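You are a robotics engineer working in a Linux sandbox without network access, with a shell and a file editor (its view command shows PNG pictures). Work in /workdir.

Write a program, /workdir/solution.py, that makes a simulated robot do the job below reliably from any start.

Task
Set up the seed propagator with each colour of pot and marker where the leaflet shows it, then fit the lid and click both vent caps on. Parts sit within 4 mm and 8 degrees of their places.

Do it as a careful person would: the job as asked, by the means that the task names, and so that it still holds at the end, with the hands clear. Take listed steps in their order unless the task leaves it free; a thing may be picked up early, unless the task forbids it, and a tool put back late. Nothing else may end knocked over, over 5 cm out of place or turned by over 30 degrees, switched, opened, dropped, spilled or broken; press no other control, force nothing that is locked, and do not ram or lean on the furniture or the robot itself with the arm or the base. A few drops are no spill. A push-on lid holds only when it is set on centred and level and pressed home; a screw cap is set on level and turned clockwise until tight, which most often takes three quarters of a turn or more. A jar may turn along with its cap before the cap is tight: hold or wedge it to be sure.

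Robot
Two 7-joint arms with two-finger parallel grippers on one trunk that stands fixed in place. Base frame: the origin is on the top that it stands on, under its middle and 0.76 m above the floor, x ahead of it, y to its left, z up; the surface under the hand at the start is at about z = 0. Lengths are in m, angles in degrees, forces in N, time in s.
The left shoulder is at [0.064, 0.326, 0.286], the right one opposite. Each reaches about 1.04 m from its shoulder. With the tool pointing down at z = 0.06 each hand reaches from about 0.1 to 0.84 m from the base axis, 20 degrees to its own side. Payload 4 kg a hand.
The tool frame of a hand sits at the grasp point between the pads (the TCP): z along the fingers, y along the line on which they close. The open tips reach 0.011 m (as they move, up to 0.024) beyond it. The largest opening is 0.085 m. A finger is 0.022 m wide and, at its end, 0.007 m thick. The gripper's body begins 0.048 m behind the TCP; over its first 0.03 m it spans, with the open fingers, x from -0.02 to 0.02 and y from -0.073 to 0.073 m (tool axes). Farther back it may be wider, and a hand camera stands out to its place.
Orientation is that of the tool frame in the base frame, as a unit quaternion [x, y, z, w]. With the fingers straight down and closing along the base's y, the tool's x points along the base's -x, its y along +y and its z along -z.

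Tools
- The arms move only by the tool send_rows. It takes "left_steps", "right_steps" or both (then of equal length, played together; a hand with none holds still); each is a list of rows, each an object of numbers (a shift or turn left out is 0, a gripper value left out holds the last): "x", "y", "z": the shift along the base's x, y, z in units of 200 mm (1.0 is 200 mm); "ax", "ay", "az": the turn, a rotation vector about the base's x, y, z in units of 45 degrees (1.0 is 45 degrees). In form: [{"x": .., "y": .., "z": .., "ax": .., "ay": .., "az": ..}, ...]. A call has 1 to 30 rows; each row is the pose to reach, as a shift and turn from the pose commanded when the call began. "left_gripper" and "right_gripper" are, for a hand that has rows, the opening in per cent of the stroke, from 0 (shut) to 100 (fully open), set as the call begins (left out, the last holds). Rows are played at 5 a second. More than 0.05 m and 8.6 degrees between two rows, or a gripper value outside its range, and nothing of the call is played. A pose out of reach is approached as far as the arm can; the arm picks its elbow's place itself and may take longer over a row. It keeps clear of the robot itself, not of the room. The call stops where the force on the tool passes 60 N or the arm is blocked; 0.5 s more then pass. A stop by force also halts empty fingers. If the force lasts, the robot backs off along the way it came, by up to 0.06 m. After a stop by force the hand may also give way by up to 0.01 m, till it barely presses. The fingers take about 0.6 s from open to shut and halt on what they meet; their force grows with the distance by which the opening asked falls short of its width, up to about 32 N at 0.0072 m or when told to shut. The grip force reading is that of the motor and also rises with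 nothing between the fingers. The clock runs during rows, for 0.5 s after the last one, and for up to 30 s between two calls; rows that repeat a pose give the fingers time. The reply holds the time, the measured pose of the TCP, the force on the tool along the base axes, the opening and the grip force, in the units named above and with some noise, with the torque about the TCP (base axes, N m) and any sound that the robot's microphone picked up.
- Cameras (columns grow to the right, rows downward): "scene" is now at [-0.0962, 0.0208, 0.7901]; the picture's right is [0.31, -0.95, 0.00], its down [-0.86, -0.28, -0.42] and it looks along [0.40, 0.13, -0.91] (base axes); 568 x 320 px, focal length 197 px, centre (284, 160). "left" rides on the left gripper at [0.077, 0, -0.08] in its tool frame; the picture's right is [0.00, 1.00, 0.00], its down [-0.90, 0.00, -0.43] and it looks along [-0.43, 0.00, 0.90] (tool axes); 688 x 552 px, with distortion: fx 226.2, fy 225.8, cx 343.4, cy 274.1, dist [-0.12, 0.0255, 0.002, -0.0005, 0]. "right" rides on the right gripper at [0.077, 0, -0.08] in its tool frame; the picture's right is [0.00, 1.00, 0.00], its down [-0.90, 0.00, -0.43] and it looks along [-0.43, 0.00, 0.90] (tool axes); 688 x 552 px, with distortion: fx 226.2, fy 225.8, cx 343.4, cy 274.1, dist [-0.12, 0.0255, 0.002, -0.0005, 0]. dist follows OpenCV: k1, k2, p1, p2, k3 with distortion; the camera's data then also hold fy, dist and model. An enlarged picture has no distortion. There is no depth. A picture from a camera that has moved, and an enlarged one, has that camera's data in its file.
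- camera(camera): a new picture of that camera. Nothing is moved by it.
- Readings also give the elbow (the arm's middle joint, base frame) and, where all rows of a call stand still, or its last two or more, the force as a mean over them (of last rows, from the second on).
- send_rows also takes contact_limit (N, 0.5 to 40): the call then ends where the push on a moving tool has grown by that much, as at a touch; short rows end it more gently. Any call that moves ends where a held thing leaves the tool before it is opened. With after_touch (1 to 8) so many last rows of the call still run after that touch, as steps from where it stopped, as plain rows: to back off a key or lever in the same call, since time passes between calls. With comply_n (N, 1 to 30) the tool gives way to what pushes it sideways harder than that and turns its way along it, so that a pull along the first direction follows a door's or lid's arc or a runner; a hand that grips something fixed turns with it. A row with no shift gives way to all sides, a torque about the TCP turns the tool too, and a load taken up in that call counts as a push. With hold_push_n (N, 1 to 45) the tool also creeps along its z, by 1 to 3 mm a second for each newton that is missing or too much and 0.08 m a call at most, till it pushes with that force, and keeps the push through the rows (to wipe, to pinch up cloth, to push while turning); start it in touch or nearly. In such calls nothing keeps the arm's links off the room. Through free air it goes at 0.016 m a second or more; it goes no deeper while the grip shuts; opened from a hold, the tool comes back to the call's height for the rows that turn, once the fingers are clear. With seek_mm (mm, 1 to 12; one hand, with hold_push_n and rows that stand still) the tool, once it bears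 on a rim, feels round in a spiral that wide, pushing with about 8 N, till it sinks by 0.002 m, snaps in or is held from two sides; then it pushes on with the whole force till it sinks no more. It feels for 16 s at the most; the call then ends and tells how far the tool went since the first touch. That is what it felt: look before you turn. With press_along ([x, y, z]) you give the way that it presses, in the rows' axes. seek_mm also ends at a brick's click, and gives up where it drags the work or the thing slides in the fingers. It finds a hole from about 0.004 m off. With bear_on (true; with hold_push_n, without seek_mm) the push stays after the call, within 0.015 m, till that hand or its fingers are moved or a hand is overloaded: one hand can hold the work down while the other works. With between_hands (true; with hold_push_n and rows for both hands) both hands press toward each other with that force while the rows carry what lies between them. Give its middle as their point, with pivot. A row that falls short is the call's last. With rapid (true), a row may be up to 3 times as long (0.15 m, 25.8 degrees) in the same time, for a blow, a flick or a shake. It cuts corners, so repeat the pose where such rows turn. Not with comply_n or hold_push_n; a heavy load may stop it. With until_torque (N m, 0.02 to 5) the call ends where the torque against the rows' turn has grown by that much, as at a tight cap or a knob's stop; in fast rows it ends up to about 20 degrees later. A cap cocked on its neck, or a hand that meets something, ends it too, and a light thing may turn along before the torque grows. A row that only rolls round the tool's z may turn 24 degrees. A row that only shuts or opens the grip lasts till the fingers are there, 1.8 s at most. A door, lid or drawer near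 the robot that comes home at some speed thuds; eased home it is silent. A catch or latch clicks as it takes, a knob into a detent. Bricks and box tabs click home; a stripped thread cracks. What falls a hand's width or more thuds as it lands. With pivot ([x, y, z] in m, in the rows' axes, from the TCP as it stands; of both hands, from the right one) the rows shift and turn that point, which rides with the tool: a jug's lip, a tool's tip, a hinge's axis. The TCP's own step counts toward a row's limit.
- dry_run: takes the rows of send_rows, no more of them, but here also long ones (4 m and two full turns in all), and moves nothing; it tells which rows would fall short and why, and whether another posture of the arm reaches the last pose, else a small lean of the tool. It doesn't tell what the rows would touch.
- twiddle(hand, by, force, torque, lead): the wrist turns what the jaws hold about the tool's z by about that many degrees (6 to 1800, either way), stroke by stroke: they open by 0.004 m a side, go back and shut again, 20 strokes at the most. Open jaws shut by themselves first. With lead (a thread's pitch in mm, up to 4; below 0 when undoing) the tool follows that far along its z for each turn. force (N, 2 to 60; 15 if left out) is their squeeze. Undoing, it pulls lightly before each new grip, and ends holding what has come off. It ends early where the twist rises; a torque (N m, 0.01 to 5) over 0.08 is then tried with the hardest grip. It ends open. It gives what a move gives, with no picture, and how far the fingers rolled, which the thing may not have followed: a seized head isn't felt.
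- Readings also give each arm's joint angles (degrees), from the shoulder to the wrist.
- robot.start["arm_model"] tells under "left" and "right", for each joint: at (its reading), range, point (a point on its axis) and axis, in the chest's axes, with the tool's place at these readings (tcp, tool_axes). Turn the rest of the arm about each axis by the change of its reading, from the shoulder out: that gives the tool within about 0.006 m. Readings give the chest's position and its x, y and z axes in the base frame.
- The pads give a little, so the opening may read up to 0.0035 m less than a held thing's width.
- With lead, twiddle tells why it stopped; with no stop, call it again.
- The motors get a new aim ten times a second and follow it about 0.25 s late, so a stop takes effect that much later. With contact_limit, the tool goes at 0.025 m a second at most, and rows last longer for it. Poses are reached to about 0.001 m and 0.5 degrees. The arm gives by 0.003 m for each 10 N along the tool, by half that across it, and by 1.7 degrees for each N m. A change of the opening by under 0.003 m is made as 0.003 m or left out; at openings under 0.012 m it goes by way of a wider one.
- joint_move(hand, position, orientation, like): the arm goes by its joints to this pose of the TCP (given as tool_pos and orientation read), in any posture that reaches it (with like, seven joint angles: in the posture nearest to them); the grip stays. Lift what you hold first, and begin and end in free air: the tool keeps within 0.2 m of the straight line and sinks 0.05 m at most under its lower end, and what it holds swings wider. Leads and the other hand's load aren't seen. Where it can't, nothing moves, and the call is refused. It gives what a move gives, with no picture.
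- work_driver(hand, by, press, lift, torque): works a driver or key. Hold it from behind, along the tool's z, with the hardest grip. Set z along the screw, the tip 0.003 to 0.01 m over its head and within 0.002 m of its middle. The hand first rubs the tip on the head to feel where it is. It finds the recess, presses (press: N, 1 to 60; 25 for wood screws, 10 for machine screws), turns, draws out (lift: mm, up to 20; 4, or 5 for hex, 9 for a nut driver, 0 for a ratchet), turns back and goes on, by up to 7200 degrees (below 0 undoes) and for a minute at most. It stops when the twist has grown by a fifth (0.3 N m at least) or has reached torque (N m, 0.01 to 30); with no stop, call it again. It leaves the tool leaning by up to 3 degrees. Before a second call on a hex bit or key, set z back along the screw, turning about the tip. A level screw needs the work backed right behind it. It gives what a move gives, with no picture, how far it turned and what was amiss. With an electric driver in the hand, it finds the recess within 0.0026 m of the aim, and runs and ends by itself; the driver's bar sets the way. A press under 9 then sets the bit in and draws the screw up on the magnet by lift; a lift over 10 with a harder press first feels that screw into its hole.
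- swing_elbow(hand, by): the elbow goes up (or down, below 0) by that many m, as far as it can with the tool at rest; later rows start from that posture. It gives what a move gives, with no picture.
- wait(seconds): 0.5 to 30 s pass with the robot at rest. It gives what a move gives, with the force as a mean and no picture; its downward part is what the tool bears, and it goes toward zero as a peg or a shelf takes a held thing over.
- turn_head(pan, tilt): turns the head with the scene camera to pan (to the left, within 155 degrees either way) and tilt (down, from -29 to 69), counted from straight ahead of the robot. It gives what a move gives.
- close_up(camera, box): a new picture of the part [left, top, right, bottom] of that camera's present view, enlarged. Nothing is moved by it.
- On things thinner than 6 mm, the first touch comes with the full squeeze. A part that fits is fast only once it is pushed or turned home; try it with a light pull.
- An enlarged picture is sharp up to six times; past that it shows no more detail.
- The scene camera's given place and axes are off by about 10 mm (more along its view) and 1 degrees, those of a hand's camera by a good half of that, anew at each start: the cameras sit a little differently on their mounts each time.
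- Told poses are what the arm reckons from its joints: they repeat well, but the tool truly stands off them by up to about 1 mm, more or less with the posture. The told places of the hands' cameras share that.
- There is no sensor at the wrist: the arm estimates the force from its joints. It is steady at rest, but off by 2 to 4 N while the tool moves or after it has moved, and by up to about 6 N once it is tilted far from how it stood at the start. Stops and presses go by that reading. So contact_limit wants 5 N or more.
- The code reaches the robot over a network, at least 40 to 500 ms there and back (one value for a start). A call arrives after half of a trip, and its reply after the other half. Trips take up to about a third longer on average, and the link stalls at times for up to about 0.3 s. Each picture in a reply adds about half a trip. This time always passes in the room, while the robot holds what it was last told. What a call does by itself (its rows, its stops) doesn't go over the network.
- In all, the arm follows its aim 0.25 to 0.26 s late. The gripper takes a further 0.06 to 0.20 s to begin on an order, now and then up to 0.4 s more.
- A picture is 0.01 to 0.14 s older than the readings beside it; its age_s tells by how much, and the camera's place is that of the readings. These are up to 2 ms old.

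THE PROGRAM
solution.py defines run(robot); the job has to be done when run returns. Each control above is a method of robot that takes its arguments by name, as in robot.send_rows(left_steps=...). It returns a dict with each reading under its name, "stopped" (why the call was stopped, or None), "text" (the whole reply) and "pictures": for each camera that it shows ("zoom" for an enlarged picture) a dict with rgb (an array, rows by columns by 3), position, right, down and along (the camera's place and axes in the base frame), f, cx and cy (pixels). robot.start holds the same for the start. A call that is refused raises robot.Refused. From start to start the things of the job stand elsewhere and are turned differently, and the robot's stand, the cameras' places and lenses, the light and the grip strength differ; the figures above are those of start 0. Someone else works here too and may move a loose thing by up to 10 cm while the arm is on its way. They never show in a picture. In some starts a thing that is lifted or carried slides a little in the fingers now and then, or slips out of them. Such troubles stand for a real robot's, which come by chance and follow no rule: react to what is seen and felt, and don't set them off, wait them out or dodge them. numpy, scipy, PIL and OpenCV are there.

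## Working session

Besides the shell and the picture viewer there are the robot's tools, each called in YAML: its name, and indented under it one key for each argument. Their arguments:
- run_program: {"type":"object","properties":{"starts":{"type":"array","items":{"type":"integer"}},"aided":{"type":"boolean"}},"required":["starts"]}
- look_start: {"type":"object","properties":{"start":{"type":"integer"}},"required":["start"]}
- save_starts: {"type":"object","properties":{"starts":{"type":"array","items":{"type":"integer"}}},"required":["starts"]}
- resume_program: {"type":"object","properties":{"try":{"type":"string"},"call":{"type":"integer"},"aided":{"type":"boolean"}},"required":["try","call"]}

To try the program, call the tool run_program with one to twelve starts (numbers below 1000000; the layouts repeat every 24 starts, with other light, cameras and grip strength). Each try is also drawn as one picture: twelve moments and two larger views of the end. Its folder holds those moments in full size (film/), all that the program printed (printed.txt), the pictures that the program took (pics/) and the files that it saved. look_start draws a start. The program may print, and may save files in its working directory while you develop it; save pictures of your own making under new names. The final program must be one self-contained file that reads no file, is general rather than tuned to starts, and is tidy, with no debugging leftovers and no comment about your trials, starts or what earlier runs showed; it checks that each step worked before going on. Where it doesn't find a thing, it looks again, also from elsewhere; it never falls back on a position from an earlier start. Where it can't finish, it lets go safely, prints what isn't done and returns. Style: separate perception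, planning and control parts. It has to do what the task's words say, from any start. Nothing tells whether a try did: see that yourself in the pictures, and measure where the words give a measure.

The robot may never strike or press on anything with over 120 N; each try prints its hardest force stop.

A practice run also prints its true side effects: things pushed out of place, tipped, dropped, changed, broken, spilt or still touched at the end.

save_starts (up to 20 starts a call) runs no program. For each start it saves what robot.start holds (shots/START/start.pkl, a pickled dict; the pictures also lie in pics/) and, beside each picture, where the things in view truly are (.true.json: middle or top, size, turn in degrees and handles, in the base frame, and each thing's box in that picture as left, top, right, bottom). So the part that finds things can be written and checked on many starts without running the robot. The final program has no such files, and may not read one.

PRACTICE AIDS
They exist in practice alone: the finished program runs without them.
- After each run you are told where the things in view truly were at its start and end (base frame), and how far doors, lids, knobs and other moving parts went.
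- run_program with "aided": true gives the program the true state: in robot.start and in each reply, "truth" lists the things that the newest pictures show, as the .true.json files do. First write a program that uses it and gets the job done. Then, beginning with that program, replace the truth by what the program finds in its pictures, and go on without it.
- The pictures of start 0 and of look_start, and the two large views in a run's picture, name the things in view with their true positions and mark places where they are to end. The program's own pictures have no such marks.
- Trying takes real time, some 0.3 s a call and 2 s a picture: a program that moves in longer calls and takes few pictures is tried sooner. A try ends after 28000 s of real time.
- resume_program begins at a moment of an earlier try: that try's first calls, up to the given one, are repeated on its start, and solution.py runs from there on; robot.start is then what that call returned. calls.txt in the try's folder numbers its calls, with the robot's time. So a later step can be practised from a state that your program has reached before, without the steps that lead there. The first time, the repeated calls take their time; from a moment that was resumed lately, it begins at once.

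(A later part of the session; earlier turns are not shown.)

View /tmp/a.png

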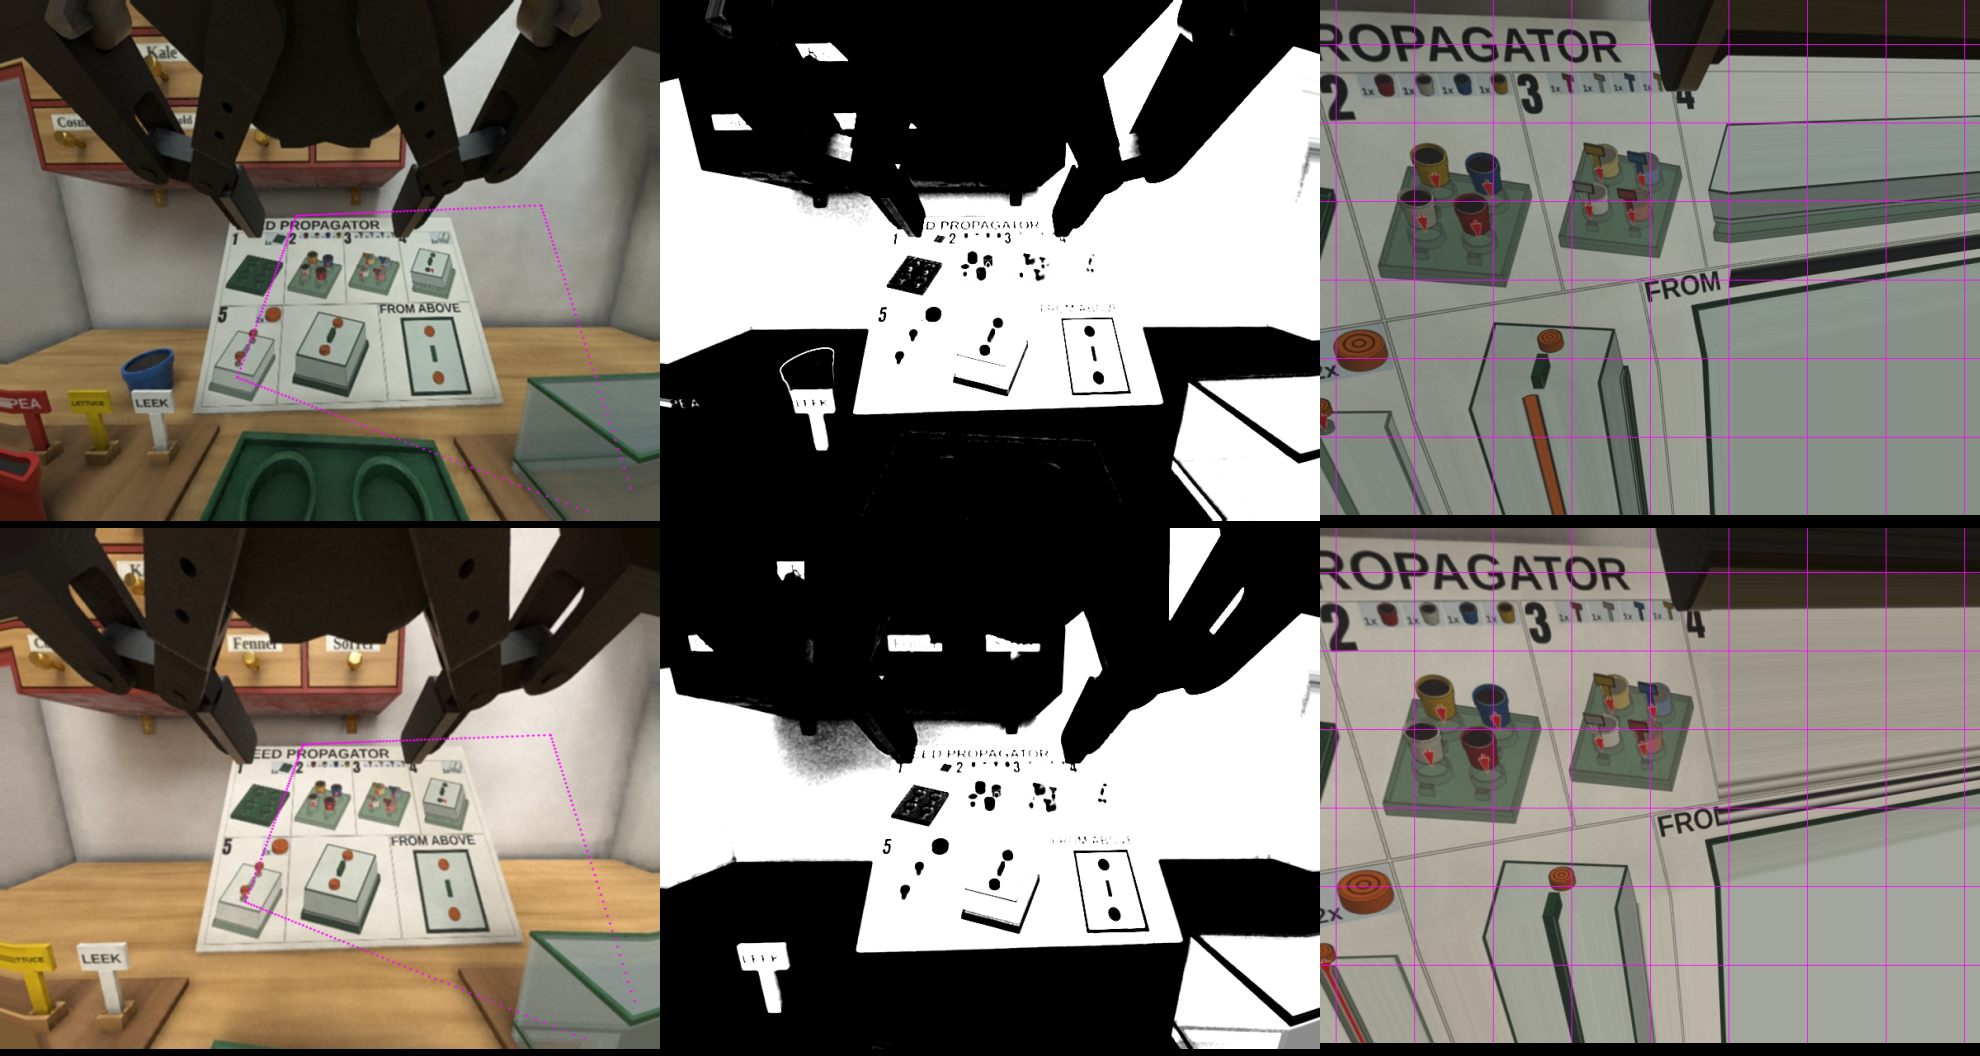

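```bash
cd /workdir; wc -l src/* dev/*
```

```text
   221 src/a_geometry.py
    99 src/b_shapes.py
   199 src/c_things.py
   216 src/d_vision.py
   106 src/e_search.py
   102 src/f_eyes.py
   241 src/g_planning.py
    82 src/h_control.py
     7 dev/build.py
    43 dev/bundle.py
    33 dev/fake.py
    16 dev/layouts.py
    88 dev/lib0.py
    11 dev/m2.py
    39 dev/m3.py
    30 dev/measure_base.py
    16 dev/sheet.py
  1266 dev/sol.py
    22 dev/t_plan.py
    17 dev/t_search.py
    37 dev/trace.py
    10 dev/viz.py
    59 dev/x1.py
  2960 total
```

```bash
cd /workdir; cat src/a_geometry.py src/b_shapes.py src/c_things.py
```

```text
"""Sets up a seed propagator as its leaflet shows: pots, markers, lid, vent caps.

Parts of this file: geometry, models of the things, perception, planning, control, the job.
Lengths are in metres. Poses are 4 x 4 matrices in the robot's base frame.
"""
import itertools
from collections import namedtuple
from functools import lru_cache

import cv2
import numpy as np
from scipy.optimize import least_squares
from scipy.spatial.transform import Rotation

# ======================================================================================
# Geometry
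# ======================================================================================

MM = 0.001
DEG = np.pi / 180
X, Y, Z = np.eye(3)


class Trouble(Exception):
    """A step could not be done, or did not have its effect."""


def unit(v):
    v = np.asarray(v, float)
    return v / np.maximum(np.linalg.norm(v, axis=-1, keepdims=True), 1e-12)


def dots(a, b):
    return np.einsum("...i,...i->...", a, b)


def angle_between(a, b):
    return np.arccos(np.clip(dots(unit(a), unit(b)), -1, 1))


def compass(count):
    """So many level directions, evenly spread."""
    angles = np.linspace(0, 2 * np.pi, count, endpoint=False)
    return np.c_[np.cos(angles), np.sin(angles), 0 * angles]


def pose(rot=None, pos=(0, 0, 0)):
    out = np.eye(4)
    if rot is not None:
        out[:3, :3] = rot
    out[:3, 3] = pos
    return out


def shift(x=0.0, y=0.0, z=0.0):
    return pose(None, (x, y, z))


def turn(axis, angle):
    return pose(Rotation.from_rotvec(np.multiply(axis, angle)).as_matrix())


def spins(count, share=1.0):
    """So many turns about z, evenly spread over that share of a full turn."""
    return [turn(Z, 2 * np.pi * share * index / count) for index in range(count)]


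def inverse(frame):
    return pose(frame[:3, :3].T, -frame[:3, :3].T @ frame[:3, 3])


def move(frame, points):
    """Points carried by a pose, or by each of a stack of poses."""
    if frame.ndim == 3:
        return points @ frame[:, :3, :3].transpose(0, 2, 1) + frame[:, None, :3, 3]
    return np.asarray(points) @ frame[:3, :3].T + frame[:3, 3]


def from_twist(twist):
    """The pose made of a shift (first three numbers) and a rotation vector (last three)."""
    return pose(Rotation.from_rotvec(twist[3:]).as_matrix(), twist[:3])


def to_twist(frame):
    return np.r_[frame[:3, 3], Rotation.from_matrix(frame[:3, :3]).as_rotvec()]


def aligning(a, b):
    """The smallest turn that takes direction a to direction b."""
    axis = np.cross(unit(a), unit(b))
    if np.linalg.norm(axis) < 1e-9:
        axis = np.cross(a, X if abs(unit(a)[0]) < 0.9 else Y)
    return turn(unit(axis), angle_between(a, b))


def turned_about(frame, rotation, point):
    return shift(*point) @ rotation @ shift(*-np.asarray(point)) @ frame


def between(start, end, share):
    """The pose so far along the straight way from one pose to another."""
    rotation = from_twist(share * np.r_[0, 0, 0, to_twist(end @ inverse(start))[3:]])
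    return shift(*share * (end[:3, 3] - start[:3, 3])) @ turned_about(start, rotation, start[:3, 3])


def tilt_of(frame):
    return angle_between(frame[..., :3, 2], Z)


def yaw_of(frame):
    return np.arctan2(frame[1, 0], frame[0, 0])


def levelled(frame, height):
    return shift(frame[0, 3], frame[1, 3], height) @ turn(Z, yaw_of(frame))


def stiffness(shifts, turns):
    """The information matrix of a pose that is known to so many metres and radians."""
    return np.diag(1 / np.r_[np.broadcast_to(shifts, 3), np.broadcast_to(turns, 3)] ** 2)


class Block:
    """A box with faces along the axes of the thing that it belongs to."""

    def __init__(self, low, high):
        self.middle = np.add(low, high) / 2
        self.half = np.abs(np.subtract(high, low)) / 2

    def distance(self, points):
        out = np.abs(points - self.middle) - self.half
        beyond = np.maximum(out, 0)
        return np.sqrt(dots(beyond, beyond)) + np.minimum(np.maximum(np.maximum(out[..., 0], out[..., 1]), out[..., 2]), 0)

    def cuts(self, starts, spans, shrink):
        """Which of the segments pass through the box, made smaller by shrink."""
        half = np.maximum(self.half - shrink, 1e-4)
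        spans = np.where(np.abs(spans) < 1e-12, 1e-12, spans)
        a, b = (self.middle - half - starts) / spans, (self.middle + half - starts) / spans
        return np.maximum(np.minimum(a, b).max(axis=-1), 0) < np.minimum(np.maximum(a, b).min(axis=-1), 1)

    def corners(self):
        return self.middle + self.half * np.array(list(itertools.product((-1, 1), repeat=3)))

    def surface(self, spacing):
        lines = [np.linspace(-1, 1, int(np.ceil(2 * half / spacing)) + 1) for half in self.half]
        grid = np.array(list(itertools.product(*lines)))
        return self.middle + self.half * grid[np.abs(grid).max(axis=1) == 1]


class Tube:
    """A cylinder along z, hollow if it has a bore."""

    def __init__(self, radius, low, high, bore=0.0, at=(0.0, 0.0)):
        self.middle = np.array([at[0], at[1], (low + high) / 2])
        self.radius, self.bore, self.half = radius, bore, (high - low) / 2

    def distance(self, points):
        rel = points - self.middle
        side, end = np.hypot(rel[..., 0], rel[..., 1]) - self.radius, np.abs(rel[..., 2]) - self.half
        return np.hypot(np.maximum(side, 0), np.maximum(end, 0)) + np.minimum(np.maximum(side, end), 0)

    def cuts(self, starts, spans, shrink):
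        """Which of the segments pass through the wall, made smaller by shrink."""
        rel, half = starts - self.middle, max(self.half - shrink, 1e-4)
        rise = np.where(np.abs(spans[:, 2]) < 1e-12, 1e-12, spans[:, 2])
        a, b = (-half - rel[:, 2]) / rise, (half - rel[:, 2]) / rise
        square = np.maximum(dots(spans[:, :2], spans[:, :2]), 1e-12)
        nearest = -dots(rel[:, :2], spans[:, :2]) / square
        miss = dots(rel[:, :2], rel[:, :2]) - nearest ** 2 * square
        chord = np.sqrt(np.maximum((self.radius - shrink) ** 2 - miss, 0) / square)
        enter = np.maximum(np.maximum(np.minimum(a, b), nearest - chord), 0)
        leave = np.minimum(np.minimum(np.maximum(a, b), nearest + chord), 1)
        widest = miss + square * np.maximum((enter - nearest) ** 2, (leave - nearest) ** 2)
        return (enter < leave) & ((self.bore == 0) | (widest > (self.bore + shrink) ** 2))

    def corners(self):
        ring = self.radius * compass(20)
        return self.middle + np.r_[ring - self.half * Z, ring + self.half * Z]

    def surface(self, spacing):
        ring = self.radius * compass(max(8, int(2 * np.pi * self.radius / spacing)))
        heights = np.linspace(-self.half, self.half, int(np.ceil(2 * self.half / spacing)) + 1)
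        return self.middle + np.concatenate([ring + height * Z for height in heights])


class Body:
    """Solids at a pose: something that hides things or is in the way."""

    def __init__(self, name, frame, solids):
        self.name, self.frame, self.solids = name, frame, solids
        corners = np.concatenate([solid.corners() for solid in solids])
        self.bounds = Block(corners.min(axis=0), corners.max(axis=0))

    def distance(self, points, exact_within=0.05):
        local = move(inverse(self.frame), points)
        found = self.bounds.distance(local)
        near = found < exact_within
        if near.any():
            found[near] = np.min([solid.distance(local[near]) for solid in self.solids], axis=0)
        return found

    def cuts(self, starts, ends, shrink=0.0):
        back = inverse(self.frame)
        starts, ends = np.broadcast_arrays(move(back, starts), move(back, ends))
        found = self.bounds.cuts(starts, ends - starts, min(shrink, 0))
        if found.any():
            starts, ends = starts[found], ends[found]
            found[found] = np.any([solid.cuts(starts, ends - starts, shrink) for solid in self.solids], axis=0)
        return found


def distance_to_line(points, start, end):
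    along = np.clip(dots(points - start, end - start) / dots(end - start, end - start), 0, 1)
    return np.linalg.norm(points - start - along[..., None] * (end - start), axis=-1)


def rod(name, start, end, radius):
    """A round body from one point to another, and its radius beyond both."""
    length = np.linalg.norm(np.subtract(end, start))
    return Body(name, shift(*start) @ aligning(Z, np.subtract(end, start)), [Tube(radius, -radius, length + radius)])


# ======================================================================================
# Models of the things
# ======================================================================================

DARK = 0.3      # brightness of soil and print, as a share of the plastic's
STEP = 2 * MM   # spacing of the points along an edge


def edge(points, along, first, second, convex=True, bare=False):
    """Points on an edge between two faces, each (normal, way into the face, width, tone).

    A bare edge stands against another colour even where its own thing lies behind it.
    """
    count = len(points)
    fields = dict(point=points, along=np.broadcast_to(along, (count, 3)),
                  convex=np.full(count, convex), bare=np.full(count, bare))
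    for index, key in enumerate(("normal", "inward", "width", "tone")):
        size = (count, 3) if index < 2 else (count,)
        fields[key] = np.stack([np.broadcast_to(face[index], size) for face in (first, second)], axis=1)
    return fields


def sweep(profile, stations, tones=None, bare=()):
    """The edges made by a profile of (outward, up) points that runs with the solid on its left."""
    profile = np.asarray(profile, float)
    runs = np.diff(profile, axis=0)
    tones = tones or [1.0] * len(runs)
    edges = []
    for index in range(1, len(runs)):
        origins, outward = stations(profile[index, 0])
        faces = []
        for side, sign in ((index - 1, -1), (index, 1)):
            out, up = unit(runs[side])
            faces.append((up * outward - out * Z, sign * (out * outward + up * Z), np.hypot(*runs[side]), tones[side]))
        convex = runs[index - 1, 0] * runs[index, 1] > runs[index - 1, 1] * runs[index, 0]
        edges.append(edge(origins + profile[index, 1] * Z, np.cross(Z, outward), *faces, convex, index in bare))
    return edges


def circle(at=(0.0, 0.0), step=STEP):
    def stations(radius):
        outward = compass(max(12, int(2 * np.pi * radius / step)))
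        return radius * outward + (at[0], at[1], 0), outward
    return stations


def rectangle(half_x, half_y, at=(0.0, 0.0), step=3 * STEP, corner=7 * MM):
    def stations(offset):
        origins, outward = [], []
        for way, far, wide in ((X, half_x, half_y), (-X, half_x, half_y), (Y, half_y, half_x), (-Y, half_y, half_x)):
            spots = np.linspace(corner - wide, wide - corner, max(2, int(2 * wide / step)))
            origins.append((far + offset) * way + spots[:, None] * np.cross(Z, way) + (at[0], at[1], 0))
            outward.append(np.tile(way, (len(spots), 1)))
        return np.concatenate(origins), np.concatenate(outward)
    return stations


def plate(outline, half, step=STEP, corner=0.7 * MM):
    """The edges of a plate that is 2 * half thick along y, with an anticlockwise outline in x and z."""
    corners = np.array([(x, 0, z) for x, z in outline])
    runs = np.roll(corners, -1, axis=0) - corners
    lengths, ways = np.linalg.norm(runs, axis=1), unit(runs)
    normals = np.cross(Y, ways)
    edges = []
    for index, start in enumerate(corners):
        spots = np.linspace(corner, lengths[index] - corner, max(2, int(lengths[index] / step)))[:, None]
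        for side in (Y, -Y):
            edges.append(edge(start + spots * ways[index] + half * side, ways[index],
                              (side, -normals[index], 0.01, 1.0), (normals[index], -side, 2 * half, 1.0)))
        spots = np.linspace(corner - half, half - corner, max(4, int(2 * half / step)))[:, None]
        edges.append(edge(start + spots * Y, Y, (normals[index - 1], -ways[index - 1], lengths[index - 1], 1.0),
                          (normals[index], ways[index], lengths[index], 1.0), ways[index] @ normals[index - 1] < 0))
    return edges


class Shape:
    """What a kind of thing looks like, how much room it takes and how it can be held.

    solids are its coloured parts and hull is all of it. cones are round walls as (radius, z, radius, z),
    soil is a dark face as (radius, z). rests are the ways it may be turned as it lies on a level top,
    and turns are those about its z that leave it looking the same.
    """

    def __init__(self, edges, solids, rests, hull=None, cones=(), soil=None, turns=1, holds=()):
        self.edges = {key: np.concatenate([part[key] for part in edges]) for key in edges[0]}
        self.solids, self.hull, self.cones, self.soil, self.holds = solids, hull or solids, cones, soil, holds
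        self.turns, self.round = spins(turns), turns > 2
        self.corners = np.concatenate([solid.corners() for solid in self.hull])
        self.middle = (self.corners.min(axis=0) + self.corners.max(axis=0)) / 2
        self.reach = np.linalg.norm(self.corners - self.middle, axis=1).max()
        self.surface = np.concatenate([solid.surface(self.reach / 4) for solid in self.hull])
        self.rests = [self.resting(rotation) for rotation in rests]

    def resting(self, rotation):
        """The pose so turned, with the middle above the origin and the lowest point at z = 0."""
        middle = move(rotation, self.middle)
        return shift(-middle[0], -middle[1], -move(rotation, self.corners)[:, 2].min()) @ rotation


DOWN = pose(np.diag([-1.0, 1.0, -1.0]))
WIDEST = 85 * MM
PAD_HALF = 11 * MM


def tip_reach(opening):
    """How far the finger tips reach beyond the tool's point; the fingers swing on 57 mm links."""
    return min(np.sqrt(57.2 ** 2 - (opening / MM / 2 - 4.9) ** 2) - 32, 24.5) * MM


def pads(opening):
    half, tip = opening / 2, tip_reach(opening)
    return [Block((-PAD_HALF, side * half, tip - 0.044), (PAD_HALF, side * (half + 0.0075), tip)) for side in (-1, 1)]


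def knuckles(opening):
    half, tip = opening / 2, tip_reach(opening)
    links = [Block((-0.0195, side * max(half - 0.005, 0), tip - 0.07), (0.0195, side * (half + 0.031), tip - 0.044))
             for side in (-1, 1)]
    wide = max(half + 0.031, 0.063)
    return links + [Block((-0.02, -0.04, -0.08), (0.02, 0.04, -0.048)), Block((-0.02, -wide, -0.11), (0.02, wide, -0.06))]


HOUSING = [Block((-0.056, -0.038, -0.145), (0.04, 0.038, -0.078)), Block((-0.045, -0.045, -0.18), (0.09, 0.045, -0.14))]
CAMERA_CASE = Block((0.04, -0.023, -0.118), (0.1, 0.023, -0.072))
MAST = Body("mast", np.eye(4), [Tube(0.047, 0, 0.09), Block((-0.11, -0.03, 0.06), (0.06, 0.03, 0.105)),
                                Block((-0.2, -0.03, 0.1), (0.025, 0.03, 0.7))])


class Hold:
    """A way to hold a thing: the tool's pose in the thing's frame, and the width between the pads.

    The fingers lean by so much from the thing's z, and cross it at that height, inset from their tips.
    """

    def __init__(self, width, height, lean, inset=10 * MM, facing=np.eye(4)):
        self.width, self.lean = width, lean
        self.frame = shift(z=height) @ facing @ turn(Y, -lean) @ DOWN @ shift(z=inset - tip_reach(width))

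    @classmethod
    def above(cls, width, lowest, lean, inset=10 * MM, facing=np.eye(4)):
        """The hold in which the pads' lowest corner is at the given height."""
        return cls(width, lowest + inset * abs(np.cos(lean)) + PAD_HALF * abs(np.sin(lean)), lean, inset, facing)


def leans(most, step=15):
    return np.arange(-most, most + 1, step) * DEG


def tipped(angle, count):
    return [spin @ turn(Y, angle * DEG) for spin in spins(count)]


def pot_shape():
    foot, wall, collar, bore, neck, top, soil = np.array([22.8, 26.2, 28, 24.4, 42, 54, 48]) * MM
    profile = [(0, 0), (foot, 0), (wall, neck), (collar, neck), (collar, top), (bore, top), (bore, soil)]
    solids = [Tube(foot + (wall - foot) * third / 3, neck * third / 3, neck * (third + 1) / 3) for third in range(3)]
    return Shape(sweep(profile, circle(), bare=(5,)), solids + [Tube(collar, neck, top, bore)],
                 rests=[np.eye(4)] + tipped(17, 8) + tipped(84, 16), soil=(bore, soil), turns=24,
                 cones=[(foot, 0, wall, neck), (collar, neck, collar, top)],
                 holds=[Hold(2 * collar, (neck + top) / 2, lean, inset=17 * MM) for lean in leans(90)])


def cap_shape():
    radius, wall, top = 19 * MM, 14.6 * MM, 16.2 * MM
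    profile = [(0, 0), (radius, 0), (radius, wall)] + [(ring * MM, top) for ring in (14.1, 12.1, 10.4, 5.5, 3.9, 0)]
    return Shape(sweep(profile, circle(step=1.5 * MM), [1, 1, 1, 1, DARK, 1, DARK, 1]), [Tube(radius, 0, wall)],
                 rests=[np.eye(4)] + tipped(25, 8), hull=[Tube(radius, 0, top)], cones=[(radius, 0, radius, wall)],
                 turns=24, holds=[Hold.above(2 * radius, 3 * MM, lean) for lean in leans(45)])


def marker_shape():
    stem, label, neck, top, half = np.array([6, 19, 58, 80, 1.5]) * MM
    outline = [(-stem, 0), (stem, 0), (stem, neck), (label, neck), (label, top), (-label, top), (-label, neck), (-stem, neck)]
    solids = [Block((-stem, -half, 0), (stem, half, neck + MM)), Block((-label, -half, neck), (label, half, top))]
    return Shape(plate(outline, half), solids, rests=spins(12, 0.5) + [spin @ turn(X, 90 * DEG) for spin in spins(24)],
                 turns=2, holds=[Hold.above(2 * half, neck, lean) for lean in leans(45)])


def fence(half_x, half_y, width, low, high):
    """Four walls round a rectangle."""
    return [wall for side in (-1, 1) for wall in (
        Block((side * half_x, -half_y, low), (side * (half_x - width), half_y, high)),
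        Block((-half_x, side * half_y, low), (half_x, side * (half_y - width), high)))]


LID_TOP = 101.4 * MM
NECKS = [(0.0, 75 * MM), (0.0, -75 * MM)]


def lid_shape():
    half_x, half_y, rail, under, over = np.array([95, 118, 3.5, 97.6, 101.1]) * MM
    outer, inner, neck, chamfer = np.array([14.9, 10.4, 112, 1.5]) * MM
    grip_x, grip_y, grip_top = np.array([7.8, 25.6, 126]) * MM
    edges = sweep([(-rail, under), (0, under), (0, over), (-rail, over), (-rail, over - MM)], rectangle(half_x, half_y))
    edges += sweep([(-grip_x, LID_TOP), (0, LID_TOP), (0, grip_top), (-grip_x, grip_top)],
                   rectangle(grip_x, grip_y, step=STEP, corner=2.5 * MM))
    raised = [Block((-grip_x, -grip_y, LID_TOP), (grip_x, grip_y, grip_top))]
    for at in NECKS:
        edges += sweep([(inner, LID_TOP), (outer, LID_TOP), (outer, neck - chamfer), (outer - chamfer, neck),
                        (inner, neck), (inner, LID_TOP), (outer, LID_TOP)], circle(at))
        raised += [Tube(outer, LID_TOP, neck - chamfer, inner, at), Tube(outer - chamfer, LID_TOP, neck, inner, at)]
    return Shape(edges, raised + fence(half_x, half_y, rail, under, over), rests=spins(36, 0.5), turns=2,
                 hull=raised + [Block((-half_x, -half_y, 0), (half_x, half_y, LID_TOP))],
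                 holds=[Hold.above(2 * grip_x, LID_TOP + 4 * MM, lean, facing=turn(Z, 90 * DEG)) for lean in leans(45)])


FLOOR = 16.4 * MM
RINGS = [(side * 44 * MM, row * MM) for row in (74, -34) for side in (-1, 1)]
SLOTS = [(side * 44 * MM, row * MM) for row in (25, -83) for side in (-1, 1)]


def base_shape():
    """x runs to the base's right and y to its back; each slot lies in front of its ring."""
    half_x, half_y, rim, rim_top, rim_chamfer = np.array([101.5, 124.5, 5.3, 26.9, 2.9]) * MM
    outer, inner, ring_top, chamfer = np.array([29.25, 24.4, 34, 2]) * MM
    slot_x, slot_y, slot_top = np.array([10.5, 6, 31.8]) * MM
    edges = sweep([(-rim, 0), (0, 0), (0, rim_top), (rim_chamfer - rim, rim_top), (-rim, rim_top - rim_chamfer),
                   (-rim, FLOOR), (-2 * rim, FLOOR)], rectangle(half_x, half_y))
    solids = [Block((-half_x, -half_y, 0), (half_x, half_y, FLOOR))] + fence(half_x, half_y, rim - MM, 0, rim_top)
    for at in RINGS:
        edges += sweep([(outer + rim, FLOOR), (outer, FLOOR), (outer, ring_top), (inner + chamfer, ring_top),
                        (inner, ring_top - chamfer), (inner, FLOOR), (inner - rim, FLOOR)], circle(at, 2 * STEP))
        solids += [Tube(outer, FLOOR, ring_top - chamfer, inner, at), Tube(outer, FLOOR, ring_top, inner + chamfer, at)]
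    for x, y in SLOTS:
        edges += sweep([(rim, FLOOR), (0, FLOOR), (0, slot_top), (-chamfer, slot_top)],
                       rectangle(slot_x, slot_y, (x, y), STEP, MM))
        solids.append(Block((x - slot_x, y - slot_y, FLOOR), (x + slot_x, y + slot_y, slot_top)))
    return Shape(edges, solids, rests=spins(24, 0.5))


BOARD_TOP = 10 * MM


def board_shape():
    half_x, half_y = 0.13, 0.15
    return Shape(sweep([(-0.01, 0), (0, 0), (0, BOARD_TOP), (-0.01, BOARD_TOP)], rectangle(half_x, half_y)),
                 [Block((-half_x, -half_y, 0), (half_x, half_y, BOARD_TOP))], rests=spins(24, 0.5), turns=2)


def leaflet_shape():
    """x runs to the reader's right and z up the page, from the middle of its lower edge."""
    half, height, thick = 0.21, 0.328, MM
    return Shape(plate([(-half, 0), (half, 0), (half, height), (-half, height)], thick, step=3 * STEP),
                 [Block((-half, -thick, 0), (half, thick, height))],
                 rests=[turn(Z, yaw * DEG) @ turn(X, -36 * DEG) for yaw in range(-110, -69, 5)])


POT, CAP, MARKER, LID = pot_shape(), cap_shape(), marker_shape(), lid_shape()
BASE, BOARD, LEAFLET = base_shape(), board_shape(), leaflet_shape()
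HOLDER = Block((-0.011, -0.0065, 0), (0.011, 0.0065, 0.014))
COLOURS = ("red", "white", "blue", "yellow")


class Thing:
    """One thing on the bench; its frame is None while its place is unknown."""

    def __init__(self, name, shape, colour):
        self.name, self.shape, self.colour, self.frame = name, shape, colour, None

    @property
    def middle(self):
        return move(self.frame, self.shape.middle)

    def body(self):
        return Body(self.name, self.frame, self.shape.hull)


class Bench:
    """What is known of the bench, the things on it and the room round it."""

    def __init__(self):
        self.base, self.lid = Thing("base", BASE, "green"), Thing("lid", LID, "green")
        self.leaflet = Thing("leaflet", LEAFLET, "white")
        self.boards = [Thing(f"board {number}", BOARD, "board") for number in (1, 2)]
        self.pots = {colour: Thing(f"{colour} pot", POT, colour) for colour in COLOURS}
        self.markers = {colour: Thing(f"{colour} marker", MARKER, colour) for colour in COLOURS}
        self.caps = [Thing(f"vent cap {number}", CAP, "orange") for number in (1, 2)]
        self.parts = [*self.pots.values(), *self.markers.values(), self.lid, *self.caps]
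        self.things = [self.base, self.leaflet, *self.boards, *self.parts]
        self.holders = []
        self.right_end, self.left_end = -0.6, 0.5

    def bodies(self, without=()):
        return [thing.body() for thing in self.things if thing.frame is not None and thing not in without] + self.holders

    def room(self):
        """The top, the walls at its ends and back, and the space taken by what hangs on them."""
        right, left = self.right_end, self.left_end
        spaces = {"top": ((-1, -2, -1), (2, 2, 0)), "back wall": ((0.67, -2, 0), (2, 2, 2)),
                  "left wall": ((-1, left, 0), (2, 2, 2)), "right wall": ((-1, -2, 0), (2, right, 2)),
                  "drawers": ((0.52, -2, 0.31), (2, 2, 2)), "shelf": ((0.46, -2, 0.83), (2, 2, 2)),
                  "blackboard": ((-1, left - 0.035, 0.42), (2, 2, 2)), "rack": ((-1, -2, 0.2), (-0.01, -0.39, 2)),
                  "cabinet": ((0.24, -2, 0.52), (2, right + 0.175, 2))}
        if self.leaflet.frame is None:
            spaces["back of the bench"] = ((0.45, -2, 0), (2, 2, 0.22))
        return [MAST] + [Body(name, np.eye(4), [Block(*corners)]) for name, corners in spaces.items()]
```

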